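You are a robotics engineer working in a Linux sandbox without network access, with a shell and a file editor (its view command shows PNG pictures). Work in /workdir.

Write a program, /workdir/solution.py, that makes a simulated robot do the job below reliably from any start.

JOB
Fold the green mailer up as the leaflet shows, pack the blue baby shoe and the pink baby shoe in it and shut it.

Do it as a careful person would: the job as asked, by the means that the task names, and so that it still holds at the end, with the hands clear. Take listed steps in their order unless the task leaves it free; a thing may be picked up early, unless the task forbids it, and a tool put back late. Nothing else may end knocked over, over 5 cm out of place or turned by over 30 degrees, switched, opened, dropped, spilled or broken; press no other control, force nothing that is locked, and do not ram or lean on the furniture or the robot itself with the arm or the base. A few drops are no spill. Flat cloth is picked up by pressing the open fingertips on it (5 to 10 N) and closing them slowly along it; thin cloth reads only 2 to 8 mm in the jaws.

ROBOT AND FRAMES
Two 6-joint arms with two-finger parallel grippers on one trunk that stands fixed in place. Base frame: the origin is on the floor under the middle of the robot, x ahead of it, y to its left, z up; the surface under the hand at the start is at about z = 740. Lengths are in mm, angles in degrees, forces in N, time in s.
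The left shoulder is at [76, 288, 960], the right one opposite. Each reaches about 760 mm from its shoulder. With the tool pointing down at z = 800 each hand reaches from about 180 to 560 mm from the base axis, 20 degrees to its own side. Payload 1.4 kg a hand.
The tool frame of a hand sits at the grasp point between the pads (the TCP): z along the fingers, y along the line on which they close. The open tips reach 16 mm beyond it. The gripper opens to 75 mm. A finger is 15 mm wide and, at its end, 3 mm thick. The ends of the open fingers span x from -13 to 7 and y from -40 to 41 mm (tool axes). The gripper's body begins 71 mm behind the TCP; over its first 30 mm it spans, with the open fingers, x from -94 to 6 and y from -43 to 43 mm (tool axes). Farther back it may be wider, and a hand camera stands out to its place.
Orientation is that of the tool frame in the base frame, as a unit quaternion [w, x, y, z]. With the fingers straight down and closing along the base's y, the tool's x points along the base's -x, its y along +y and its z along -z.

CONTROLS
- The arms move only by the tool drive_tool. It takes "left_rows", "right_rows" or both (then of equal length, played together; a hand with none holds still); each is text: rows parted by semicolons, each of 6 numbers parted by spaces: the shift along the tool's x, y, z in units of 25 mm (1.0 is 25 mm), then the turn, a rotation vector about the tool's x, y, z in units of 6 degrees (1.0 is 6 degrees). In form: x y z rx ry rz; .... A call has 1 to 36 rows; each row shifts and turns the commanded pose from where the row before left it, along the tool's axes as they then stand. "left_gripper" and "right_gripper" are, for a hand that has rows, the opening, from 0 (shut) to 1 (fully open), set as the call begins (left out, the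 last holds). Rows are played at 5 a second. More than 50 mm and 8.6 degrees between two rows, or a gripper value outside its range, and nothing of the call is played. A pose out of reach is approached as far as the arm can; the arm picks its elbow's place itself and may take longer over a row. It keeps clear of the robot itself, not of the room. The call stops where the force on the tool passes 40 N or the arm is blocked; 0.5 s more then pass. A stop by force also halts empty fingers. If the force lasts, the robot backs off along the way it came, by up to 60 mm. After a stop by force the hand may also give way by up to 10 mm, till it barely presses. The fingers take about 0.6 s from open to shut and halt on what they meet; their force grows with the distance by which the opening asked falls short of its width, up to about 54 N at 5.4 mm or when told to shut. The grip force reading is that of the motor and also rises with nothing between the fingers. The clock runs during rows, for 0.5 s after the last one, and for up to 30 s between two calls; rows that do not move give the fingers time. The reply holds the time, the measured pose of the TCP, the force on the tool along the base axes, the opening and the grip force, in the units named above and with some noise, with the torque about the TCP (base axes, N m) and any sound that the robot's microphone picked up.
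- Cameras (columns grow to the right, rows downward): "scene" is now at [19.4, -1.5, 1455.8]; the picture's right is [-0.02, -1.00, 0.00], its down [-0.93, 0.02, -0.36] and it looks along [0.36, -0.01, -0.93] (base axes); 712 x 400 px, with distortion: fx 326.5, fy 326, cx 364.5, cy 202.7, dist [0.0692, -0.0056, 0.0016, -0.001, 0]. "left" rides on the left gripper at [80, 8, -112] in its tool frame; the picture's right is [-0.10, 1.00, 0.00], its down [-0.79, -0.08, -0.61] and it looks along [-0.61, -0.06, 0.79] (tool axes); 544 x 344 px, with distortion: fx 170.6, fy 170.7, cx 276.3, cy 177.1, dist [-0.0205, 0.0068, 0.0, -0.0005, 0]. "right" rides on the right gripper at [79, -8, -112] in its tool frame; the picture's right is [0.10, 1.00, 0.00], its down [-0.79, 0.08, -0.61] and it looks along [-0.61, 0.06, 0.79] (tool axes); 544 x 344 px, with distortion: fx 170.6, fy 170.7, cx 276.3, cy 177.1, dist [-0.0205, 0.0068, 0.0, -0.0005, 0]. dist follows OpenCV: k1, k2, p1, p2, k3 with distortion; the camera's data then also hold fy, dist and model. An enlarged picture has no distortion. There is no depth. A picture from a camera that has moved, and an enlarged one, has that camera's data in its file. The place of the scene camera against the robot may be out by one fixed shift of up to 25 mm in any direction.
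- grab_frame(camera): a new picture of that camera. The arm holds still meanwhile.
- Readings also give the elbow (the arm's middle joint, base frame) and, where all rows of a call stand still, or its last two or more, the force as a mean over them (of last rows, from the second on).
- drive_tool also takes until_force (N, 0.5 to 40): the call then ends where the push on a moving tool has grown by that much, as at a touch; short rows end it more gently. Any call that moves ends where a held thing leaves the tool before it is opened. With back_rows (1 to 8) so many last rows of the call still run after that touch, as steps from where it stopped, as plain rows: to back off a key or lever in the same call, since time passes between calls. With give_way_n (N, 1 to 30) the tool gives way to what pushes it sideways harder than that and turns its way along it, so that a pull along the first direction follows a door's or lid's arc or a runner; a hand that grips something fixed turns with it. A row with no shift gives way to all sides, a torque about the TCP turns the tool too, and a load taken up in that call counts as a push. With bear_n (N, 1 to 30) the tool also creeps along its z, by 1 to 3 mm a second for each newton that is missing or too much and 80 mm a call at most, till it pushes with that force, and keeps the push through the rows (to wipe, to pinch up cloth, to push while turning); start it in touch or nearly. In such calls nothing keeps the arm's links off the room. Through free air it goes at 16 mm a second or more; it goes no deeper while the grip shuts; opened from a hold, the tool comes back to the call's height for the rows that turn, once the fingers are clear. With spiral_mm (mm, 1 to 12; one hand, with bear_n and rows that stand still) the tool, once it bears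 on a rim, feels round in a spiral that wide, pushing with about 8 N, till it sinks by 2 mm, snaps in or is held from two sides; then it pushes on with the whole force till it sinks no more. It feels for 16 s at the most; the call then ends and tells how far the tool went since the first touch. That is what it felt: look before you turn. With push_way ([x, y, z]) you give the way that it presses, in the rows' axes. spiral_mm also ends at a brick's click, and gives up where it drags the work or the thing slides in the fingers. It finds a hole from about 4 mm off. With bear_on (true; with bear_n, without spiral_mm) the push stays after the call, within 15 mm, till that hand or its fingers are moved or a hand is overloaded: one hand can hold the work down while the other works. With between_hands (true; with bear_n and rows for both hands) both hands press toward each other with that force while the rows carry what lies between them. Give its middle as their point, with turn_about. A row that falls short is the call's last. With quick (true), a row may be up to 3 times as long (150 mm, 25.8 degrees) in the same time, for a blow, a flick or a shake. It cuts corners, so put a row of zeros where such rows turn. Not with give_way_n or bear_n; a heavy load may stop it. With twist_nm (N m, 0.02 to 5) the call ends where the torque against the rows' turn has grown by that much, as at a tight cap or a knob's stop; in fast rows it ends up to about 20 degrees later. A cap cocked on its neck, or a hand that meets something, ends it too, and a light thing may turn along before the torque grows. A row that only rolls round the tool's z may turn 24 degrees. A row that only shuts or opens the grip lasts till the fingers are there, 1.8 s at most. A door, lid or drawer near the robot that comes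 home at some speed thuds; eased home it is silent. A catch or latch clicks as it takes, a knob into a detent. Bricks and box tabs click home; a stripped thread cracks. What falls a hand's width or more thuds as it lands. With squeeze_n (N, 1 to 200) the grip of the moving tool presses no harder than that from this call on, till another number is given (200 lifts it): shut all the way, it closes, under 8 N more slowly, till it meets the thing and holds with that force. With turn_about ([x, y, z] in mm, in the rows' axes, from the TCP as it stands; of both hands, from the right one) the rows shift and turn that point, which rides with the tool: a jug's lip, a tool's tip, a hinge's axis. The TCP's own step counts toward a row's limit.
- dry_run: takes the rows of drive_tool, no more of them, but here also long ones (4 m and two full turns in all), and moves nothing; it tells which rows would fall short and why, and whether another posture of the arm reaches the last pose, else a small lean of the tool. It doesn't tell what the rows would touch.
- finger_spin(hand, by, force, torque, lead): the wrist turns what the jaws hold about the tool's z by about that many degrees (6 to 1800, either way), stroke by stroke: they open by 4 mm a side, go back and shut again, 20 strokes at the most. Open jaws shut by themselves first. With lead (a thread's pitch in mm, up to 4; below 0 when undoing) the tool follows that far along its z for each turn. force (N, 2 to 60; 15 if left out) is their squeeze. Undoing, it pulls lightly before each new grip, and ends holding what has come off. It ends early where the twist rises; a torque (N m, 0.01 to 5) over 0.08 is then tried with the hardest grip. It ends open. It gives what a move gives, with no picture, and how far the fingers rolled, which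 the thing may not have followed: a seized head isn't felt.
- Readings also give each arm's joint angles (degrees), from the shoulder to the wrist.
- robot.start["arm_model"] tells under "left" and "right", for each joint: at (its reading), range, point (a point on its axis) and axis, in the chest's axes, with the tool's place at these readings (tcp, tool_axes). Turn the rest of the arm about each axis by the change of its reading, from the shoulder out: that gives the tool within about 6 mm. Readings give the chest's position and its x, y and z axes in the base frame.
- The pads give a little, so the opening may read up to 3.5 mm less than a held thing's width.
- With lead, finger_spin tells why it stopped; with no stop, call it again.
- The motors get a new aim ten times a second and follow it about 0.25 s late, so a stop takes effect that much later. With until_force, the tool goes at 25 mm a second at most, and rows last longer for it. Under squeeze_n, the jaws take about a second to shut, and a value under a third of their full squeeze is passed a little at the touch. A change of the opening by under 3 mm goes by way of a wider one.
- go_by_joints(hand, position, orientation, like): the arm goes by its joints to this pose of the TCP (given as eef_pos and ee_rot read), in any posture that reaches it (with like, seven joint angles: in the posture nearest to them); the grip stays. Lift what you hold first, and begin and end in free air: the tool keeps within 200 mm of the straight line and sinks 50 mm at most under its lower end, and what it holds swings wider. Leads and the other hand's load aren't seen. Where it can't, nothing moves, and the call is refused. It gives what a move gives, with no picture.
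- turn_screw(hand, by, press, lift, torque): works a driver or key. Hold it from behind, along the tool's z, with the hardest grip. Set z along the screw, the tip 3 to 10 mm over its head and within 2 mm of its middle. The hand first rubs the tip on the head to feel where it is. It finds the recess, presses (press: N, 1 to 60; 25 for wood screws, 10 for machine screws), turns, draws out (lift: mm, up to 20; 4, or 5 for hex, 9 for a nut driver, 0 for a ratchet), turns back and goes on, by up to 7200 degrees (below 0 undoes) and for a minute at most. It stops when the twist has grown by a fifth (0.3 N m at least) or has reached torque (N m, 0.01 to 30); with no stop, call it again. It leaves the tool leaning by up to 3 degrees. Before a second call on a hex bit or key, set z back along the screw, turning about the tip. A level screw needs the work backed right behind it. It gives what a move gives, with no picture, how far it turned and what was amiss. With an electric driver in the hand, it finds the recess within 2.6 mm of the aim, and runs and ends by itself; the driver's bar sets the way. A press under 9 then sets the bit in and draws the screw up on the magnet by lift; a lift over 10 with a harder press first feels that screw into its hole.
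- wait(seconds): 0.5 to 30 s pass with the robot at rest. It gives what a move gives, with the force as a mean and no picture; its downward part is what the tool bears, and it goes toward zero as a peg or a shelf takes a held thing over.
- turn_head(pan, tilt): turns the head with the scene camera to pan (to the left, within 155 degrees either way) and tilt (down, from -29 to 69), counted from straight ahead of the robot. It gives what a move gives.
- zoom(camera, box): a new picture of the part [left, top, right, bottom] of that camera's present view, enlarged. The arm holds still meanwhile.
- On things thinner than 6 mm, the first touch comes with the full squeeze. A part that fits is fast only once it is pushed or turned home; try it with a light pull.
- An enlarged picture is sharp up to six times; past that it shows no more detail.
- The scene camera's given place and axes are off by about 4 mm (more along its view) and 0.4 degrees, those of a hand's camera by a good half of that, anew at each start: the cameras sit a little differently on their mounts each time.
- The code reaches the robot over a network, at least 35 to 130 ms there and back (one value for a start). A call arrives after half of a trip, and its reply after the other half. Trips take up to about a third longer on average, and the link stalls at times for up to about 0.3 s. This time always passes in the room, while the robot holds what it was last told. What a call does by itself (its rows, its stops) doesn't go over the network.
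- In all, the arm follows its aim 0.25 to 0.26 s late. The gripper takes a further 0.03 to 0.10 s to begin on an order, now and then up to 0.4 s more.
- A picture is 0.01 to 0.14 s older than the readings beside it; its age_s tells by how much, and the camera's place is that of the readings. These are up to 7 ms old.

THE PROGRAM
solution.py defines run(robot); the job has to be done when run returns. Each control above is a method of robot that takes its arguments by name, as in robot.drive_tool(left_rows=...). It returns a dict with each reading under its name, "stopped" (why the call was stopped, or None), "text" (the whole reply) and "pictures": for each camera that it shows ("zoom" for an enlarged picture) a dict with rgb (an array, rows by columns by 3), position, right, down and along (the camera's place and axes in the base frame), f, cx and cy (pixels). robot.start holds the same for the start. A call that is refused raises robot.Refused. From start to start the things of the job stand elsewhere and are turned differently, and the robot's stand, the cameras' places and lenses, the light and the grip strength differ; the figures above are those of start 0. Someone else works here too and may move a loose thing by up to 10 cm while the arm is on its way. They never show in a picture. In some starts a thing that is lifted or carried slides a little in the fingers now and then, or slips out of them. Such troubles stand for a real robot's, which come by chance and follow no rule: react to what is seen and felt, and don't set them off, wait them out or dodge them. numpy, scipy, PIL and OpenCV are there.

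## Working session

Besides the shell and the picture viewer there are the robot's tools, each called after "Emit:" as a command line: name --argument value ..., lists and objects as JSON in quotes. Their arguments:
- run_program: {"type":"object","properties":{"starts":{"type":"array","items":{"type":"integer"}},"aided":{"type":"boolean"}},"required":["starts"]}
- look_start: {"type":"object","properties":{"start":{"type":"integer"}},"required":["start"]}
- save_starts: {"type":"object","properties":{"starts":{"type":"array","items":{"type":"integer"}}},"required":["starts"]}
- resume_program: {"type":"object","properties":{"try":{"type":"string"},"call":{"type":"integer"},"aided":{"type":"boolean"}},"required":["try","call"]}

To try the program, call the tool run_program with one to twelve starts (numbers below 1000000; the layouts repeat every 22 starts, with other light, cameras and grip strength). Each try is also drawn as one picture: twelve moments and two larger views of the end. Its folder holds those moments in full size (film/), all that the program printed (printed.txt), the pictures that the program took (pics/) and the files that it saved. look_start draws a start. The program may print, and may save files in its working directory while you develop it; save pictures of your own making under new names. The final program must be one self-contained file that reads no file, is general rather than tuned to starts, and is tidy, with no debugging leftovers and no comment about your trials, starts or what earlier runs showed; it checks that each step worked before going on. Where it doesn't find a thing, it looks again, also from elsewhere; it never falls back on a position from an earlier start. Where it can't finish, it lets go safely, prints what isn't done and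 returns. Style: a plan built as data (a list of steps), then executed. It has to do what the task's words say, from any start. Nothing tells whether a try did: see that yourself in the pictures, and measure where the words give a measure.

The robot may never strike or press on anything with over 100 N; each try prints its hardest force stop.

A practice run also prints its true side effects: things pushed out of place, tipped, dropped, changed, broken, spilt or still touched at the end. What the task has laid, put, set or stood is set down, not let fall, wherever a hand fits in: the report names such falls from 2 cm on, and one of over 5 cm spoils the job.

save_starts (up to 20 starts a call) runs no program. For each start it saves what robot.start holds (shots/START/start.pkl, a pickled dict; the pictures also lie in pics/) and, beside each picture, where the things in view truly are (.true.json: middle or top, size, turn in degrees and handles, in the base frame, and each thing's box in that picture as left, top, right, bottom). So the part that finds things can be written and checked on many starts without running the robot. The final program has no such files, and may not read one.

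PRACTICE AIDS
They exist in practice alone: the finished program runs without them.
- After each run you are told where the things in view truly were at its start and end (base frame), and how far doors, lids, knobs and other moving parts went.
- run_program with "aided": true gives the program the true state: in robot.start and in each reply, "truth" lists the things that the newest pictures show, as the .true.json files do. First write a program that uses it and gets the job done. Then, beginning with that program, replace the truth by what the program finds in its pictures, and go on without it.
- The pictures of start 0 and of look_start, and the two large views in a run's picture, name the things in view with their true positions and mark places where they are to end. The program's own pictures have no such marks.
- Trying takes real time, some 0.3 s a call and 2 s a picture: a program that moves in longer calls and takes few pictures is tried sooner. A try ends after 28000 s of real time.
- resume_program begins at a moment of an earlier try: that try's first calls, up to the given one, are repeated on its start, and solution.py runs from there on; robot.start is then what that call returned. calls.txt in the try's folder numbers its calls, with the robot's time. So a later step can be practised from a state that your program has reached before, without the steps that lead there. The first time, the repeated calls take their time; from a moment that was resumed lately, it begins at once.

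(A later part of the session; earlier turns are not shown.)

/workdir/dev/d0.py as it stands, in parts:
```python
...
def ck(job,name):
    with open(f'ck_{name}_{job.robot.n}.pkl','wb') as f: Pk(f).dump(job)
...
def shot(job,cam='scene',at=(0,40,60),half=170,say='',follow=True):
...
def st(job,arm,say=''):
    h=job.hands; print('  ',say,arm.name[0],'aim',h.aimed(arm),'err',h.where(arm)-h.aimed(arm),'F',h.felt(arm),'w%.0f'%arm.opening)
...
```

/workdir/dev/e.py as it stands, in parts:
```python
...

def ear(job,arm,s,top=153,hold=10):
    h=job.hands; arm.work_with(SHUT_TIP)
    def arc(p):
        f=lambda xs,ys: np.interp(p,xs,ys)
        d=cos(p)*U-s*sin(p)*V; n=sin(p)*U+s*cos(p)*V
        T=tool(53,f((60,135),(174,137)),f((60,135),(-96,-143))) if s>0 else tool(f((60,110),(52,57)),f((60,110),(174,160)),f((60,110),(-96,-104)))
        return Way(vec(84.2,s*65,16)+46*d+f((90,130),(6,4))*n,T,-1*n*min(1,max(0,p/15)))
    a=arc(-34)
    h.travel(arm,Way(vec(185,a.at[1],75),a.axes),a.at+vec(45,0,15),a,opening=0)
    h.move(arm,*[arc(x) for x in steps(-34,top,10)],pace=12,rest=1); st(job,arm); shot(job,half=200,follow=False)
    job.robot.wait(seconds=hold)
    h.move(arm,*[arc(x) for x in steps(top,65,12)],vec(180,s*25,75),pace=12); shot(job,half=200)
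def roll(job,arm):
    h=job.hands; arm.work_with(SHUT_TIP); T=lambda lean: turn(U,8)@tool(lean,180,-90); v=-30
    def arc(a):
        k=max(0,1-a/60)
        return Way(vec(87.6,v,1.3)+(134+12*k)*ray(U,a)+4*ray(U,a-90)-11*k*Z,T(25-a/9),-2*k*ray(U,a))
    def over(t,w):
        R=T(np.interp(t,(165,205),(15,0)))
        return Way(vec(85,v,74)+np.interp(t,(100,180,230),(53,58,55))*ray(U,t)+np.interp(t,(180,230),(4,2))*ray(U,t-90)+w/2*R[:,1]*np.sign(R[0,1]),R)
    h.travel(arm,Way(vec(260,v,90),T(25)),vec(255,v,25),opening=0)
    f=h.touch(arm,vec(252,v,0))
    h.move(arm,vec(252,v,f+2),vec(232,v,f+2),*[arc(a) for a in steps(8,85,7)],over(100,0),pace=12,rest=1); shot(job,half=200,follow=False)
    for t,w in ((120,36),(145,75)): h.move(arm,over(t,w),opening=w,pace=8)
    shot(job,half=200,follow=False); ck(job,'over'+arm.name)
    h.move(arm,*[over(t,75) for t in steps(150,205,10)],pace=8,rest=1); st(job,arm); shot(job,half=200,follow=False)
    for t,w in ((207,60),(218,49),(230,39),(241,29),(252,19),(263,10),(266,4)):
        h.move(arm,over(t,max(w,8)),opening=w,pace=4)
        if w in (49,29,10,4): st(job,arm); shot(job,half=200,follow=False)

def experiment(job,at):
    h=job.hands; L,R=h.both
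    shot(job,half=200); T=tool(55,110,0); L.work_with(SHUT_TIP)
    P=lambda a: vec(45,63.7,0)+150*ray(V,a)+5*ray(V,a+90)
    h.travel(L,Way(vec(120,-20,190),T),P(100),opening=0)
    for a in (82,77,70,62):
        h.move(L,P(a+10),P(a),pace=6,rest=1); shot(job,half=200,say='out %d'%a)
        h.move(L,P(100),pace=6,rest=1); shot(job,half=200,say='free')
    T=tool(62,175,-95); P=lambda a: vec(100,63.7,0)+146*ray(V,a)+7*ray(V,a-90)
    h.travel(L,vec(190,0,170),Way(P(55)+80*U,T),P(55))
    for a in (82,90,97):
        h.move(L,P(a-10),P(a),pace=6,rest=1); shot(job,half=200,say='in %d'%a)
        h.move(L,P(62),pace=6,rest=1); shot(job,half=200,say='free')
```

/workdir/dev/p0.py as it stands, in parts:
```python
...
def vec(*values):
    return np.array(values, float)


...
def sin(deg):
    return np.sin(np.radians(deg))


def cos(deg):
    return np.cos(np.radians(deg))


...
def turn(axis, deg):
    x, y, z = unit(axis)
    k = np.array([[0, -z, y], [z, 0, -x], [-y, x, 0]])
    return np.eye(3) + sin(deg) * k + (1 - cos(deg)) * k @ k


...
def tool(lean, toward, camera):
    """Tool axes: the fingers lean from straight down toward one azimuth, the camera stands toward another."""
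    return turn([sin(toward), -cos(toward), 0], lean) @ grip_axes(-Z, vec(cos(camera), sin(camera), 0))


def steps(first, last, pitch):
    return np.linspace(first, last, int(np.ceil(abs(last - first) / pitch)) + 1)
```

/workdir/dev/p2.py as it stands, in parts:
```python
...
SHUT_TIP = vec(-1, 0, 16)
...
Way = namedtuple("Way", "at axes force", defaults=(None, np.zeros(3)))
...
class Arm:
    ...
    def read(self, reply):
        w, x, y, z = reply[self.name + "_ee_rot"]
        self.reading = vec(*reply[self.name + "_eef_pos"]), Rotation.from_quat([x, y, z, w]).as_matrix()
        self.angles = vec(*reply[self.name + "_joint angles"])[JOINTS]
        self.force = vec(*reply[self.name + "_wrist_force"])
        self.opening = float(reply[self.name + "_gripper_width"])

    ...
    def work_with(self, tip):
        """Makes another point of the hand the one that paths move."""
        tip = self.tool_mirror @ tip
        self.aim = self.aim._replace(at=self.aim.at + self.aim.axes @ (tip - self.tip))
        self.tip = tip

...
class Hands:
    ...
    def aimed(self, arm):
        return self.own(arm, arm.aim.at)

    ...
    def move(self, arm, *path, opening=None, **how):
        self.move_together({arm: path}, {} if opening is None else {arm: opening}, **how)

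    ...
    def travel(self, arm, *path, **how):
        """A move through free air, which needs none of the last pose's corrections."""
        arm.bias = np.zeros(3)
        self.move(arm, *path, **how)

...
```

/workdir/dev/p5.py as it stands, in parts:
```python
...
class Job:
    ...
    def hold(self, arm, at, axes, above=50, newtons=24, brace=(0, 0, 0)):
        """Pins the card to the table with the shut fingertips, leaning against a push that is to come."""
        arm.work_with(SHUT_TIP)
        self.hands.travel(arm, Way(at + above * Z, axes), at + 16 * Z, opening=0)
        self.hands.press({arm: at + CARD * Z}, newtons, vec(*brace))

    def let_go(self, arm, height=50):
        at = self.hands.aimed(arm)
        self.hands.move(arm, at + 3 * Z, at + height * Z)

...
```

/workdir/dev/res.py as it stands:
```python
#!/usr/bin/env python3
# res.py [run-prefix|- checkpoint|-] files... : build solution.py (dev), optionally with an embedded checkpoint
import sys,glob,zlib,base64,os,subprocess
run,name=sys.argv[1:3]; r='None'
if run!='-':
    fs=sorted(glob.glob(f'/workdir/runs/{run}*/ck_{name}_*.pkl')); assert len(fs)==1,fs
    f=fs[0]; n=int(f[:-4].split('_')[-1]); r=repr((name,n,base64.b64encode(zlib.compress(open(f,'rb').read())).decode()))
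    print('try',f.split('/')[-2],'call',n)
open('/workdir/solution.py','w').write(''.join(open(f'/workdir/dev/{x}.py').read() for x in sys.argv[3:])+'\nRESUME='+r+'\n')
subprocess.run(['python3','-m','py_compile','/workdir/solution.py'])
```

Emit:
resume_program --try "040_start12" --call 167 --aided true

```text
start 12: the program ran to its end; ended at 377 s after 31 calls; force stops 0; side effects: shoe mailer right side is still touched; picture: runs/044_start12/film.png
truly, at the start (base frame, mm): green mailer middle [386.0, -37.0, 741.0], turned -80.0 degrees; blue baby shoe middle [400.0, 349.0, 768.0], turned -22.0 degrees; green mailer inside top [390.0, -37.0, 743.0], turned -80.0 degrees; pink baby shoe middle [468.0, -381.0, 768.0], turned -26.0 degrees; green mailer right front ear middle [309.0, -167.0, 741.0], turned to -0.0 degrees (shut 90.0, open 0.0); green mailer left wall top middle [356.0, 125.0, 741.0], turned to 0.0 degrees (shut 90.0, open 0.0); green mailer left inner wall middle [349.0, 163.0, 741.0], turned to 0.0 degrees (shut 90.0, open 0.0); green mailer left outer wall middle [363.0, 86.0, 741.0], turned to -0.0 degrees (shut 90.0, open 0.0); green mailer left front ear middle [268.0, 57.0, 741.0], turned to -0.0 degrees (shut 90.0, open 0.0); green mailer front wall middle [288.0, -55.0, 741.0], turned to 0.0 degrees (shut 90.0, open 0.0); green mailer right outer wall middle [409.0, -160.0, 741.0], turned to 0.0 degrees (shut 90.0, open 0.0); green mailer right wall top middle [416.0, -199.0, 741.0], turned to 0.0 degrees (shut 90.0, open 0.0); green mailer right inner wall middle [423.0, -238.0, 741.0], turned to 0.0 degrees (shut 90.0, open 0.0); green mailer left back ear middle [463.0, 93.0, 741.0], turned to 0.0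 degrees (shut 90.0, open 0.0); green mailer right back ear middle [504.0, -131.0, 741.0], turned to 0.0 degrees (shut 90.0, open 0.0); green mailer back wall middle [485.0, -19.0, 741.0], turned to -0.0 degrees (shut 90.0, open 0.0)
truly, at the end (base frame, mm): green mailer middle [405.0, 5.0, 741.0], turned -90.0 degrees; blue baby shoe middle [400.0, 349.0, 768.0], turned -22.0 degrees; green mailer inside top [409.0, 5.0, 743.0], turned -90.0 degrees; pink baby shoe middle [468.0, -381.0, 768.0], turned -26.0 degrees; green mailer right wall top middle [405.0, -160.0, 741.0], turned to 1.3 degrees (shut 90.0, open 0.0); green mailer right outer wall middle [405.0, -120.0, 741.0], turned to -0.1 degrees (shut 90.0, open 0.0); green mailer right inner wall middle [405.0, -198.0, 751.0], turned to 13.7 degrees (shut 90.0, open 0.0); green mailer left lid wing middle [471.0, 109.0, 877.0], turned to 13.5 degrees (shut 90.0, open 0.0); green mailer right front ear middle [333.0, -108.0, 777.0], turned to -14.3 degrees (shut 90.0, open 0.0); green mailer right back ear middle [476.0, -108.0, 776.0], turned to -8.4 degrees (shut 90.0, open 0.0); green mailer left back ear middle [476.0, 119.0, 776.0], turned to -8.4 degrees (shut 90.0, open 0.0); green mailer lid middle [478.0, 5.0, 877.0], turned to 2.2 degrees (shut 90.0, open 0.0); green mailer tuck flap middle [482.0, 5.0, 972.0], turned to 0.0 degrees (shut 90.0, open 0.0); green mailer right lid wing middle [483.0, -99.0, 877.0], turned to -11.3 degrees (shut 90.0, open 0.0); green mailer back wall middle [472.0, 5.0, 778.0], turned to 85.3 degrees (shut 90.0, open 0.0); green mailer front wall middle [340.0, 5.0, 778.0], turned to 88.7 degrees (shut 90.0, open 0.0)
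truly, parts that move: green mailer right front ear turns from 90 (shut) to 0 (open) degrees: -0 at the start, -14.3 to -0 on the way, -14.3 at the end; green mailer left wall top turns from 90 (shut) to 0 (open) degrees: 0 at the start, -0.1 to 0 on the way, -0.1 at the end; green mailer left inner wall turns from 90 (shut) to 0 (open) degrees: 0 at the start, 0 to 15 on the way, 15 at the end; green mailer left outer wall turns from 90 (shut) to 0 (open) degrees: -0 at the start, -0 to -0 on the way, 0 at the end; green mailer left front ear turns from 90 (shut) to 0 (open) degrees: -0 at the start, -14.3 to -0 on the way, -14.3 at the end; green mailer front wall turns from 90 (shut) to 0 (open) degrees: 0 at the start, 0 to 88.8 on the way, 88.7 at the end; green mailer right outer wall turns from 90 (shut) to 0 (open) degrees: 0 at the start, -0.1 to 0 on the way, -0.1 at the end; green mailer right wall top turns from 90 (shut) to 0 (open) degrees: 0 at the start, 0 to 1.3 on the way, 1.3 at the end
 [168]  405,5,-90  bac=86 fro=89 LFear=-14 Linn=15 RBear=-8 RFear=-14 Rinn=14 Rtop=1 Rwin=-11 
 [171] out 82 405,5,-90  bac=82 LBear=-8 Lwin=11 lid=3 
 [173] free 405,5,-90   
 [175] out 77 405,5,-90  bac=77 
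 [177] free 405,5,-90   
 [179] out 70 405,5,-90  bac=71 
 [181] free 405,5,-90   
 [183] out 62 405,5,-90  bac=63 lid=2 
 [185] free 405,5,-90   
 [188] in 82 405,5,-90  bac=81 Lwin=14 
 [190] free 405,5,-90   
 [192] in 90 405,5,-90  bac=89 
 [194] free 405,5,-90  bac=85 
 [196] in 97 405,5,-90  bac=96 
 [198] free 405,5,-90  bac=85
```

```bash
cd /workdir/dev
python3 - <<'E'
s=open('e_walls.py').read()
i=s.index('def ear('); j=s.index('def roll(')
s=s[:i]+'''
def ear(job,arm,s,top=108):
    h=job.hands; arm.work_with(SHUT_TIP); T=tool(55,174,-96)
    def arc(p):
        d=cos(p)*U-s*sin(p)*V; n=sin(p)*U+s*cos(p)*V
        return Way(vec(84.2,s*65,16)+46*d+5*n,T,-1*n*min(1,max(0,p/15)))
    a=arc(-34)
    h.travel(arm,Way(vec(185,a.at[1],75),a.axes),a.at+vec(45,0,15),a,opening=0)
    h.move(arm,*[arc(x) for x in steps(-34,top,10)],pace=12,rest=8); shot(job,half=200,follow=False)
    h.move(arm,*[arc(x) for x in steps(top,45,12)],vec(185,s*40,70),pace=12); shot(job,half=200)
def plough(job,arm,hold=10):
    h=job.hands; arm.work_with(SHUT_TIP); T=turn(U,11)@tool(18,180,0)
    h.travel(arm,Way(vec(175,3,80),T),vec(145,3,45),opening=70)
    h.move(arm,Way(vec(85,3,45),T,-2*U),Way(vec(50,3,45),T,-2*U),pace=12,rest=1); st(job,arm); shot(job,half=200,follow=False)
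    job.robot.wait(seconds=hold)
    for u,w in ((58,54),(72,38)): h.move(arm,vec(u,3,45),opening=w,pace=6)
    h.move(arm,vec(115,3,45),vec(170,0,90),pace=10); shot(job,half=200)
def right_walls(job,arm):
    h=job.hands; arm.work_with(SHUT_TIP); T=tool(55,180,-90)
    h.travel(arm,Way(vec(185,100,75),T),vec(72,100,45),opening=0)
    h.move(arm,vec(72,65.5,45),pace=6,rest=1); shot(job,half=200,follow=False)
    h.move(arm,vec(72,85,45),vec(185,85,70),vec(175,-100,80),vec(72,-105,45),pace=20)
    h.move(arm,vec(72,-74,45),pace=6,rest=1); shot(job,half=200,follow=False)
    h.move(arm,vec(72,-100,45),vec(175,-100,80),pace=20); shot(job,half=200)
'''+s[j:]
s=s.replace("v=-30\n","v=-35\n").replace("R=T(np.interp(t,(165,205),(15,0)))","R=T(np.interp(t,(180,207),(16,0)))")
s=s.replace("    h.move(arm,*[over(t,75) for t in steps(150,205,10)],pace=8,rest=1); st(job,arm); shot(job,half=200,follow=False)\n",
"""    h.move(arm,*[over(t,75) for t in steps(150,180,10)],pace=8,rest=1); shot(job,half=200,follow=False)
    if holder: p=h.aimed(holder); h.move(holder,p+3*Z,p+vec(25,0,110),p+vec(200,0,120))
    h.move(arm,*[over(t,75) for t in steps(180,205,10)],pace=8,rest=1); st(job,arm); shot(job,half=200,follow=False)
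""").replace("def roll(job,arm):","def roll(job,arm,holder=None):")
s=s[:s.index('def experiment')]+'''
def experiment(job,at):
    h=job.hands; L,R=h.both
    shot(job,half=200)
    ear(job,L,-1); ear(job,L,1); plough(job,L); ck(job,'earsL')
    job.let_go(R,60); h.move(R,vec(200,-20,100))
    job.hold(L,vec(148,0,0),tool(32,180,-90),newtons=26); shot(job,half=200)
    ear(job,R,-1); ear(job,R,1); plough(job,R); ck(job,'earsR'); right_walls(job,R)
    job.let_go(L,115); h.move(R,vec(230,-20,110)); job.hold(L,vec(14,-35,0),turn(U,5)@tool(15,180,-90),above=115,newtons=18); shot(job,half=200); ck(job,'in')
    roll(job,R,L); ck(job,'right')
    roll(job,L); ck(job,'left')
'''
open('e.py','w').write(s)
E
./res.py 040 front2 p0 p1 p2 p3 p5 d0 e
```

```text
try 040_start12 call 167
```

Emit:
resume_program --try "040_start12" --call 167 --aided true

```text
start 12: the program ran to its end; ended at 483 s after 78 calls; force stops 1, the hardest at 44 N; side effects: shoe mailer right side is still touched; shoe mailer right inner is still touched; picture: runs/045_start12/film.png
truly, at the start (base frame, mm): green mailer middle [386.0, -37.0, 741.0], turned -80.0 degrees; blue baby shoe middle [400.0, 349.0, 768.0], turned -22.0 degrees; green mailer inside top [390.0, -37.0, 743.0], turned -80.0 degrees; pink baby shoe middle [468.0, -381.0, 768.0], turned -26.0 degrees; green mailer right front ear middle [309.0, -167.0, 741.0], turned to -0.0 degrees (shut 90.0, open 0.0); green mailer left wall top middle [356.0, 125.0, 741.0], turned to 0.0 degrees (shut 90.0, open 0.0); green mailer left inner wall middle [349.0, 163.0, 741.0], turned to 0.0 degrees (shut 90.0, open 0.0); green mailer left outer wall middle [363.0, 86.0, 741.0], turned to -0.0 degrees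 (shut 90.0, open 0.0); green mailer left front ear middle [268.0, 57.0, 741.0], turned to -0.0 degrees (shut 90.0, open 0.0); green mailer front wall middle [288.0, -55.0, 741.0], turned to 0.0 degrees (shut 90.0, open 0.0); green mailer right outer wall middle [409.0, -160.0, 741.0], turned to 0.0 degrees (shut 90.0, open 0.0); green mailer right wall top middle [416.0, -199.0, 741.0], turned to 0.0 degrees (shut 90.0, open 0.0); green mailer right inner wall middle [423.0, -238.0, 741.0], turned to 0.0 degrees (shut 90.0, open 0.0); green mailer left back ear middle [463.0, 93.0, 741.0], turned to 0.0 degrees (shut 90.0, open 0.0); green mailer right back ear middle [504.0, -131.0, 741.0], turned to 0.0 degrees (shut 90.0, open 0.0); green mailer back wall middle [485.0, -19.0, 741.0], turned to -0.0 degrees (shut 90.0, open 0.0)
truly, at the end (base frame, mm): green mailer middle [409.0, 18.0, 741.0], turned -90.0 degrees; blue baby shoe middle [400.0, 349.0, 768.0], turned -22.0 degrees; green mailer inside top [413.0, 18.0, 743.0], turned -90.0 degrees; pink baby shoe middle [468.0, -381.0, 768.0], turned -26.0 degrees; green mailer right inner wall middle [409.0, -35.0, 810.0], turned to 102.8 degrees (shut 90.0, open 0.0); green mailer right front ear middle [371.0, -67.0, 779.0], turned to 90.0 degrees (shut 90.0, open 0.0); green mailer right wall top middle [409.0, -70.0, 818.0], turned to 6.1 degrees (shut 90.0, open 0.0); green mailer right outer wall middle [409.0, -70.0, 778.0], turned to 90.0 degrees (shut 90.0, open 0.0); green mailer front wall middle [342.0, 18.0, 777.0], turned to 84.4 degrees (shut 90.0, open 0.0); green mailer right back ear middle [465.0, -67.0, 786.0], turned to 89.8 degrees (shut 90.0, open 0.0); green mailer left inner wall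 middle [410.0, 221.0, 752.0], turned to 15.0 degrees (shut 90.0, open 0.0); green mailer back wall middle [491.0, 18.0, 774.0], turned to 61.2 degrees (shut 90.0, open 0.0); green mailer left wall top middle [410.0, 183.0, 742.0], turned to 0.8 degrees (shut 90.0, open 0.0); green mailer left front ear middle [371.0, 104.0, 779.0], turned to 88.0 degrees (shut 90.0, open 0.0); green mailer left outer wall middle [409.0, 143.0, 742.0], turned to 0.1 degrees (shut 90.0, open 0.0); green mailer left back ear middle [465.0, 108.0, 786.0], turned to 81.0 degrees (shut 90.0, open 0.0)
truly, parts that move: green mailer right front ear turns from 90 (shut) to 0 (open) degrees: -0 at the start, -20.9 to 151.2 on the way, 90 at the end; green mailer left wall top turns from 90 (shut) to 0 (open) degrees: 0 at the start, -0.1 to 1 on the way, 0.8 at the end; green mailer left inner wall turns from 90 (shut) to 0 (open) degrees: 0 at the start, 0 to 15 on the way, 15 at the end; green mailer left outer wall turns from 90 (shut) to 0 (open) degrees: -0 at the start, -0.1 to 2.8 on the way, 0.1 at the end; green mailer left front ear turns from 90 (shut) to 0 (open) degrees: -0 at the start, -14.3 to 150.6 on the way, 88 at the end; green mailer front wall turns from 90 (shut) to 0 (open) degrees: 0 at the start, 0 to 92.1 on the way, 84.4 at the end; green mailer right outer wall turns from 90 (shut) to 0 (open) degrees: 0 at the start, -0.7 to 90.6 on the way, 90 at the end; green mailer right wall top turns from 90 (shut) to 0 (open) degrees: 0 at the start, 0 to 14 on the way, 6.1 at the end
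 [168]  405,5,-90  bac=86 fro=89 LFear=-14 Linn=15 RBear=-8 RFear=-14 Rinn=14 Rtop=1 Rwin=-11 
 [171]  405,5,-90  fro=92 LBear=-8 LFear=113 
 [173]  405,5,-90  LFear=61 Lwin=11 
 [176]  405,5,-90  bac=87 LBear=103 
 [178]  405,5,-90  LBear=56 
    l aim [50.  3. 45.] err [-1.6 -0.4  2.7] F [ 2.  -2.7  1.1] w70
 [181]  405,5,-90  bac=75 fro=86 LBear=137 LFear=150 
 [186]  405,5,-90  LBear=81 LFear=88 
 [193]  405,5,-90  fro=81 Ltop=1 
 [196]  406,6,-90  bac=68 fro=91 RFear=106 
 [198]  406,6,-90  fro=90 RFear=57 
 [201]  406,7,-90  RBear=94 
 [203]  406,7,-90  RBear=50 
    r aim [50.  3. 45.] err [-5.5  2.2  1.3] F [ 3.1 -2.1  1.1] w70
 [206]  406,7,-90  bac=61 fro=88 lid=2 RBear=46 RFear=151 
 [211]  406,6,-90  fro=83 RFear=73 
 [214]  404,6,-90  bac=77 lid=-4 RBear=48 Rwin=-26 
 [217]  406,6,-89  fro=92 RFear=79 
 [219]  406,6,-89  bac=64 fro=90 
 [226]  406,6,-89   
 [232]  406,6,-89  bac=57 fro=84 RBear=81 RFear=87 Rinn=31 Rout=76 Rtop=10 
 [235]  406,6,-89  RBear=89 RFear=90 Rinn=44 Rout=89 Rtop=14 Rwin=-12 
 [237]  406,6,-89  RBear=90 Rinn=83 Rout=90 Rtop=6 
    r aim [ 70.  -34.9  52.1] err [-13.9  -2.1  12.9] F [ 5.4  0.1 27.8] w75
 [240]  409,17,-90  bac=59 RFear=93 Rinn=93 Rtop=5 
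    r aim [ 64.1 -35.   41.6] err [-11.2  -4.5  14.4] F [ 1.5 -0.9 29.2] w52
 [243]  409,17,-90  bac=60 RBear=90 RFear=90 Rinn=102 
FAILED a move was cut short (stopped in row 3 (right hand): the force on the tool passed its limit at 44 N (the readings are from after the stop); the commanded pose is now the measured one) ['roll:755', 'move:322', 'move_together:330', 'follow:354']
    l aim [214.  -35.  122.9] err [ 2.1  0.4 -3.3] F [ 0.2  0.9 -0.8] w0
    r aim [ 53.6 -36.1  61.2] err [0. 0. 0.] F [ 2.   0.9 12.3] w60
 [245]  409,18,-90  bac=61 Rinn=103 Rtop=6
```

```bash
cd /workdir; cat runs/045*/printed.txt | cut -c1-150 | head -22
```

```text
 [168]  405,5,-90  bac=86 fro=89 LFear=-14 Linn=15 RBear=-8 RFear=-14 Rinn=14 Rtop=1 Rwin=-11 
 [171]  405,5,-90  fro=92 LBear=-8 LFear=113 
 [173]  405,5,-90  LFear=61 Lwin=11 
 [176]  405,5,-90  bac=87 LBear=103 
 [178]  405,5,-90  LBear=56 
    l aim [50.  3. 45.] err [-1.6 -0.4  2.7] F [ 2.  -2.7  1.1] w70
 [181]  405,5,-90  bac=75 fro=86 LBear=137 LFear=150 
 [186]  405,5,-90  LBear=81 LFear=88 
 [193]  405,5,-90  fro=81 Ltop=1 
 [196]  406,6,-90  bac=68 fro=91 RFear=106 
 [198]  406,6,-90  fro=90 RFear=57 
 [201]  406,7,-90  RBear=94 
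 [203]  406,7,-90  RBear=50 
    r aim [50.  3. 45.] err [-5.5  2.2  1.3] F [ 3.1 -2.1  1.1] w70
 [206]  406,7,-90  bac=61 fro=88 lid=2 RBear=46 RFear=151 
 [211]  406,6,-90  fro=83 RFear=73 
 [214]  404,6,-90  bac=77 lid=-4 RBear=48 Rwin=-26 
 [217]  406,6,-89  fro=92 RFear=79 
 [219]  406,6,-89  bac=64 fro=90 
 [226]  406,6,-89   
 [232]  406,6,-89  bac=57 fro=84 RBear=81 RFear=87 Rinn=31 Rout=76 Rtop=10 
 [235]  406,6,-89  RBear=89 RFear=90 Rinn=44 Rout=89 Rtop=14 Rwin=-12 
```

```bash
cd /workdir; ls dev runs | head -120
```

```text
dev:
d0.py
e.py
e_walls.py
geo.py
last.sh
lib0.py
lib1.py
lib2.py
lib3.py
mk.sh
mont.py
p0.py
p1.py
p2.py
p3.py
p5.py
res.py
t1.py
t2.py
t3.py
t4.py
t5.py
util.py

runs:
002_start0
003_start0
004_start12
005_start12
006_start12
006_start34
007_start12
008_start12
009_start12
010_start12
010_start34
010_start56
011_start12
012_start12
013_start12
014_start12
015_start12
016_start12
016_start34
016_start56
017_start12
018_start12
019_start12
020_start12
021_start12
022_start12
023_start12
024_start12
025_start12
026_start12
027_start12
028_start12
029_start12
030_start12
031_start12
032_start12
033_start12
034_start12
035_start12
036_start12
037_start12
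038_start12
039_start12
040_start12
041_start12
042_start12
043_start12
044_start12
045_start12
```

```bash
cd /workdir/dev; cat p0.py p1.py p2.py
```

```text
"""Folds the green mailer, packs both baby shoes in it and shuts it."""
from collections import namedtuple

import cv2
import numpy as np
from scipy import ndimage
from scipy.optimize import least_squares
from scipy.spatial.transform import Rotation

TABLE_Z = 740.0
U, V, Z = np.eye(3)


class Failed(Exception):
    """A step did not reach its goal."""


# ---------------------------------------------------------------- geometry

def vec(*values):
    return np.array(values, float)


def unit(v):
    return np.asarray(v, float) / np.linalg.norm(v)


def sin(deg):
    return np.sin(np.radians(deg))


def cos(deg):
    return np.cos(np.radians(deg))


def wrap(deg):
    return (deg + 180) % 360 - 180


def turn(axis, deg):
    x, y, z = unit(axis)
    k = np.array([[0, -z, y], [z, 0, -x], [-y, x, 0]])
    return np.eye(3) + sin(deg) * k + (1 - cos(deg)) * k @ k


def rotvec(matrix):
    return Rotation.from_matrix(matrix).as_rotvec()


def rotmat(vector):
    return Rotation.from_rotvec(vector).as_matrix()


def grip_axes(along, camera):
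    """Tool axes with the fingers pointing `along` and the hand's camera on the side `camera`."""
    z = unit(along)
    x = unit(camera - np.dot(camera, z) * z)
    return np.column_stack([x, np.cross(z, x), z])


def tool(lean, toward, camera):
    """Tool axes: the fingers lean from straight down toward one azimuth, the camera stands toward another."""
    return turn([sin(toward), -cos(toward), 0], lean) @ grip_axes(-Z, vec(cos(camera), sin(camera), 0))


def steps(first, last, pitch):
    return np.linspace(first, last, int(np.ceil(abs(last - first) / pitch)) + 1)


# ---------------------------------------------------------------- the mailer
# Mailer frame: origin under the middle of the base, u to the right, v toward the lid, z up.

CARD = 2.6
Panel = namedtuple("Panel", "parent hinge out outline")


def both_halves(half):
    return half + [(-u, v) for u, v in half[::-1]]


def cut_blank():
    """The panels of the flat blank: each one's parent, a point of its crease, the way out from it and its outline."""
    ear = [(84.2, 67), (139.5, 67), (143.5, 71), (143.5, 118.3), (119, 132), (84.2, 134.3)]
    wing = [(77, 138), (86, 139.5), (97, 144.5), (108, 152), (119, 163), (130, 177), (139.5, 191.5), (139.5, 230),
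            (77, 253)]
    panels = {
        "base": (None, (0, 0), V, both_halves([(87.6, -63.7), (87.6, 63.7)])),
        "front": ("base", (0, -63.7), -V, both_halves([(5, -126), (11, -136), (84.2, -136), (84.2, -63.7)])),
        "back": ("base", (0, 63.7), V, both_halves([(84.2, 63.7), (84.2, 136)])),
        "lid": ("back", (0, 136), V, both_halves([(77, 136), (77, 259)])),
        "tuck": ("lid", (0, 259), V, both_halves([(71.7, 259), (71.7, 303), (70, 311), (66, 318), (59, 323), (50, 325)])),
    }
    for name, side in (("right", 1), ("left", -1)):
        for part, parent, outline in (
                ("front ear", "front", [(u, -v) for u, v in ear[::-1]]),
                ("back ear", "back", ear),
                ("wing", "lid", wing),
                ("outer", "base", [(87.6, -65), (160.6, -65), (160.6, 65), (87.6, 65)]),
                ("top", name + " outer", [(160.6, -61), (166.6, -61), (166.6, 61), (160.6, 61)]),
                ("inner", name + " top", [(166.6, -61), (236.8, -57.5), (236.8, 57.5), (166.6, 61)])):
            panels[f"{name} {part}"] = (parent, (side * outline[0][0], 0), side * U,
                                        [(side * u, v) for u, v in outline[::side]])
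    return {name: Panel(parent, vec(*hinge, CARD / 2), out, np.array([(u, v, CARD / 2) for u, v in outline]))
            for name, (parent, hinge, out, outline) in panels.items()}


PANELS = cut_blank()


def inside_outline(outline, points):
    a, b = outline[:, None, :2], np.roll(outline, -1, 0)[:, None, :2]
    x, y = points[None, :, 0], points[None, :, 1]
    rise = b[..., 1] - a[..., 1] + 1e-9
    crossing = ((a[..., 1] > y) != (b[..., 1] > y)) & (x < a[..., 0] + (y - a[..., 1]) * (b[..., 0] - a[..., 0]) / rise)
    return crossing.sum(0) % 2 == 1


def rim_of(outline, pitch=5):
    """Points along an outline, with its direction there."""
    points, directions = [], []
    for a, b in zip(outline, np.roll(outline, -1, 0)):
        count = int(np.linalg.norm(b - a) / pitch)
        points += [a + (b - a) * (k + 0.5) / count for k in range(count)]
        directions += [unit(b - a)] * count
    return np.array(points), np.array(directions)


RIMS = {name: rim_of(panel.outline) for name, panel in PANELS.items()}


class Mailer:
    """Where the mailer lies (base frame) and how far each crease is folded."""

    def __init__(self, x, y, yaw, folds=None):
        self.x, self.y, self.yaw = x, y, yaw
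        self.folds = dict(folds or dict.fromkeys(PANELS, 0.0))

    @property
    def origin(self):
        return vec(self.x, self.y, TABLE_Z)

    @property
    def axes(self):
        return turn(Z, self.yaw)

    def changed(self, shift=(0, 0, 0), **folds):
        return Mailer(self.x + shift[0], self.y + shift[1], self.yaw + shift[2], {**self.folds, **folds})

    def placements(self):
        """For each panel, the turn and shift that take it from the flat blank to the base frame."""
        placed = {None: (self.axes, self.origin)}
        for name, panel in PANELS.items():
            rot, shift = placed[panel.parent]
            fold = turn(np.cross(panel.out, Z), self.folds[name])
            placed[name] = rot @ fold, shift + rot @ (panel.hinge - fold @ panel.hinge)
        del placed[None]
        return placed

    def hits(self, eye, points):
        """For each point, how far along the line from the eye to it the first panel lies (1 is at the point)."""
        nearest = np.full(len(points), np.inf)
        for name, (rot, shift) in self.placements().items():
            start, rays = (eye - shift) @ rot, (points - eye) @ rot
            share = (CARD / 2 - start[2]) / (rays[:, 2] + 1e-9)
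            hit = (share > 0) & inside_outline(PANELS[name].outline, start + share[:, None] * rays)
            nearest = np.where(hit, np.minimum(nearest, share), nearest)
        return nearest

    def rims(self, eye, names=PANELS):
        """Points on the rims of the panels' faces toward the eye, with the way along the rim and the way out of it."""
        placed, found = self.placements(), []
        for name in names:
            rot, shift = placed[name]
            points, along = RIMS[name]
            face = np.sign(((eye - shift) @ rot)[2] - CARD / 2) * CARD / 2 * Z
            found.append([(points + face) @ rot.T + shift, along @ rot.T, np.cross(along, Z) @ rot.T])
        return [np.vstack(column) for column in zip(*found)]

    def silhouette(self, eye):
        points, along, out = self.rims(eye)
        free = np.isinf(self.hits(eye, points + 2.5 * out)) & np.isinf(self.hits(eye, points + 6 * out))
        return points[free], along[free], out[free]


# ---------------------------------------------------------------- arms

JOINTS = [0, 1, 3, 4, 5, 6]
JOINT_STIFFNESS = vec(200, 200, 200, 28, 13, 8)  # N m per radian
JOINT_OFFSETS = {"left": vec(0.87, 1.4, -1.6, 1.7, 3.12, -0.85), "right": vec(0.37, -0.6, 1.45, -1.82, 0.72, 2.95)}
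FULL_OPENING = 75.0
SHUT_TIP = vec(-1, 0, 16)

# A point of a path: where the working point of the hand is, the tool's axes and the force that it bears with.
Way = namedtuple("Way", "at axes force", defaults=(None, np.zeros(3)))


class Chain:
    """The kinematics of one arm, in the base frame."""

    def __init__(self, model, chest):
        self.zero = np.array(model["at"], float)[JOINTS]
        self.limits = np.array(model["range"], float)[JOINTS]
        self.points = np.array(model["point"], float)[JOINTS] + chest
        self.axes = np.array(model["axis"], float)[JOINTS]
        self.axes /= np.linalg.norm(self.axes, axis=1)[:, None]
        self.tcp = np.array(model["tcp"], float) + chest
        self.tool = Rotation.from_matrix(np.array(model["tool_axes"], float).T).as_matrix()

    def forward(self, q):
        rot, shift, points, axes = np.eye(3), np.zeros(3), [], []
        for angle, axis, point in zip(q - self.zero, self.axes, self.points):
            points.append(rot @ point + shift)
            axes.append(rot @ axis)
            step = turn(axis, angle)
            shift = shift + rot @ (point - step @ point)
            rot = rot @ step
        return rot @ self.tcp + shift, rot @ self.tool, np.array(points), np.array(axes)

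    def inverse(self, at, axes, q):
        """The joint angles of a pose, and how many degrees they stay inside their limits."""
        for _ in range(40):
            tcp, rot, points, joint_axes = self.forward(q)
            miss = np.r_[at - tcp, 150 * rotvec(axes @ rot.T)]
            if np.abs(miss).max() < 0.05:
                break
            jac = np.r_[np.cross(joint_axes, tcp - points).T, 150 * joint_axes.T]
            change = np.degrees(np.linalg.solve(jac.T @ jac + 25 * np.eye(6), jac.T @ miss))
            q = q + change * min(1, 20 / np.abs(change).max())
            q[2] = max(q[2], -10)
        if np.abs(miss).max() > 1:
            return q, -99.0
        return q, min((q - self.limits[:, 0]).min(), (self.limits[:, 1] - q).min())


class Arm:
    """One arm. Its paths are given in its own view of the mailer frame, where u counts toward its own side."""

    def __init__(self, start, name):
        self.name, self.side = name, 1 if name == "right" else -1
        self.mirror = np.diag([self.side, 1, 1.0])
        self.tool_mirror = np.diag([1, self.side, 1.0])
        self.chain = Chain(start["arm_model"][name], vec(*start["chest position"]))
        self.offsets = JOINT_OFFSETS[name]
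        self.mount = np.zeros(6)
        self.tip = SHUT_TIP
        self.read(start)
        self.start_over()

    def read(self, reply):
        w, x, y, z = reply[self.name + "_ee_rot"]
        self.reading = vec(*reply[self.name + "_eef_pos"]), Rotation.from_quat([x, y, z, w]).as_matrix()
        self.angles = vec(*reply[self.name + "_joint angles"])[JOINTS]
        self.force = vec(*reply[self.name + "_wrist_force"])
        self.opening = float(reply[self.name + "_gripper_width"])

    def start_over(self):
        """Takes the measured pose for the commanded one."""
        self.told, self.told_angles, self.bias = self.reading, self.angles, np.zeros(3)
        self.aim = Way(*self.actual())

    def corrected(self, reading, offsets):
        """The true pose of the tool for a pose that the motors read."""
        q, _ = self.chain.inverse(*reading, self.angles)
        return self.chain.forward(q + offsets)[:2]

    def actual(self):
        tcp, axes = self.corrected(self.reading, self.offsets)
        return tcp + axes @ self.tip, axes

    def work_with(self, tip):
        """Makes another point of the hand the one that paths move."""
        tip = self.tool_mirror @ tip
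        self.aim = self.aim._replace(at=self.aim.at + self.aim.axes @ (tip - self.tip))
        self.tip = tip

    def rows_to(self, way):
        """The rows that take the hand to a way point (base frame), allowing for the joints' offsets and give."""
        at = way.at + self.bias
        q, margin = self.chain.inverse(at - way.axes @ self.tip, way.axes, self.told_angles)
        _, _, points, axes = self.chain.forward(q)
        torques = np.cross(axes, at - points) @ way.force / 1000
        goal, goal_axes = self.chain.forward(q - self.offsets + np.degrees(torques / JOINT_STIFFNESS))[:2]
        if margin < 0:
            raise Failed(f"the {self.name} hand cannot reach {np.round(way.at)}")
        at, axes = self.told
        self.told, self.told_angles = (goal, goal_axes), q
        return np.r_[axes.T @ (goal - at) / 25, np.degrees(rotvec(axes.T @ goal_axes)) / 6]


class Hands:
    """Moves the two arms along paths given in the mailer frame."""

    def __init__(self, robot):
        self.robot = robot
        self.left, self.right = Arm(robot.start, "left"), Arm(robot.start, "right")
        self.both = self.left, self.right
        self.frame = Mailer(390, 0, -90)
        self.heard = ""

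    def other(self, arm):
        return self.left if arm is self.right else self.right

    def to_base(self, arm, way, axes):
        way = way if isinstance(way, Way) else Way(way)
        rot = self.frame.axes @ arm.mirror
        axes = axes if way.axes is None else rot @ way.axes @ arm.tool_mirror
        return Way(self.frame.origin + rot @ np.asarray(way.at, float), axes, rot @ np.asarray(way.force, float))

    def own(self, arm, point):
        return arm.mirror @ self.frame.axes.T @ (point - self.frame.origin)

    def where(self, arm):
        return self.own(arm, arm.actual()[0])

    def aimed(self, arm):
        return self.own(arm, arm.aim.at)

    def felt(self, arm):
        return arm.mirror @ self.frame.axes.T @ arm.force

    def move(self, arm, *path, opening=None, **how):
        self.move_together({arm: path}, {} if opening is None else {arm: opening}, **how)

    def move_together(self, paths, openings=None, **how):
        aims = {}
        for arm, path in paths.items():
            aims[arm] = [arm.aim]
            for way in path:
                aims[arm].append(self.to_base(arm, way, aims[arm][-1].axes))
        self.follow(aims, openings, **how)

    def follow(self, aims, openings=None, pace=30, rest=0, **extra):
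        """Plays way points (base frame) at so many mm a row, all arms in step, then `rest` still rows."""
        ways = {arm: [] for arm in aims}
        for k in range(1, max(map(len, aims.values()))):
            legs = {arm: (aim[min(k, len(aim)) - 1], aim[min(k, len(aim) - 1)]) for arm, aim in aims.items()}
            count = 1 + int(max(max(np.linalg.norm(b.at - a.at) / pace, np.linalg.norm(b.force - a.force) / 3,
                                    np.degrees(np.linalg.norm(rotvec(a.axes.T @ b.axes))) / 7) for a, b in legs.values()))
            for arm, (a, b) in legs.items():
                swing = rotvec(a.axes.T @ b.axes)
                ways[arm] += [Way(a.at + t * (b.at - a.at), a.axes @ rotmat(t * swing), a.force + t * (b.force - a.force))
                              for t in np.arange(1, count + 1) / count]
        before = {arm: (arm.told, arm.told_angles) for arm in aims}
        try:
            rows = {arm: [arm.rows_to(way) for way in ways[arm]] + [np.zeros(6)] * rest for arm in aims}
        except Failed:
            for arm in aims:
                arm.told, arm.told_angles = before[arm]
            raise
        for arm in aims:
            arm.aim = aims[arm][-1]
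        extra.update({arm.name + "_gripper": width / FULL_OPENING for arm, width in (openings or {}).items()})
        for k in range(0, max(map(len, rows.values())), 36):
            self.drive({arm: part[k:k + 36] for arm, part in rows.items()}, extra)

    def drive(self, rows, extra):
        texts = {arm.name + "_rows": ";".join(" ".join(f"{x:.4f}" for x in row) for row in part)
                 for arm, part in rows.items()}
        reply = self.robot.drive_tool(**texts, **extra)
        self.take(reply)
        short = [line for line in reply["text"].splitlines() if "out of reach" in line]
        if reply["stopped"] or short:
            for arm in rows:
                arm.start_over()
            raise Failed(f"a move was cut short ({reply['stopped'] or short[0]})")

    def take(self, reply):
        for arm in self.both:
            arm.read(reply)
        self.heard += "".join(line for line in reply["text"].splitlines() if "sound" in line or "heard" in line)

    def settle(self, *arms, within=0.8, tries=3):
        """Works off what the joints' friction leaves between the aim and the hand."""
        for _ in range(tries):
            misses = {arm: arm.actual()[0] - arm.aim.at for arm in arms}
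            if max(np.abs(miss).max() for miss in misses.values()) < within:
                break
            for arm, miss in misses.items():
                arm.bias = np.clip(arm.bias - 0.9 * miss, -15, 15)
            self.follow({arm: [arm.aim] * 2 for arm in arms}, rest=1)

    def travel(self, arm, *path, **how):
        """A move through free air, which needs none of the last pose's corrections."""
        arm.bias = np.zeros(3)
        self.move(arm, *path, **how)

    def touch(self, arm, at, press=5):
        """Sets the hand down near a point; returns the height at which it reads as just touching."""
        self.move(arm, at + 7 * Z, pace=15, rest=2)
        self.settle(arm, within=1.2, tries=2)
        for depth in (3, 6, 9):
            self.move(arm, at - depth * Z, Way(at - depth * Z, None, (3 - press) * Z), pace=5, rest=2)
            if arm.force[2] > 3.5:
                break
        return self.where(arm)[2] + (arm.force[2] - 2) / 7.5

    def press(self, points, newtons, brace=(0, 0, 0)):
        """Bears down with shut fingertips on a point for each arm, and sideways with the force `brace`."""
        points = {arm: at + np.abs(arm.aim.axes[2]) @ [6, 3, 0] * Z for arm, at in points.items()}
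        self.move_together({arm: [at - Z] for arm, at in points.items()}, pace=3, rest=1)
        asked = dict.fromkeys(points, 0)
        for _ in range(4):
            for arm in points:
                asked[arm] += min(0.6 * (newtons - arm.force[2]), 10)
            self.move_together({arm: [Way(at - Z, None, brace - asked[arm] * Z)] for arm, at in points.items()},
                               pace=3, rest=1)
            if min(arm.force[2] for arm in points) > 0.85 * newtons:
                return
```

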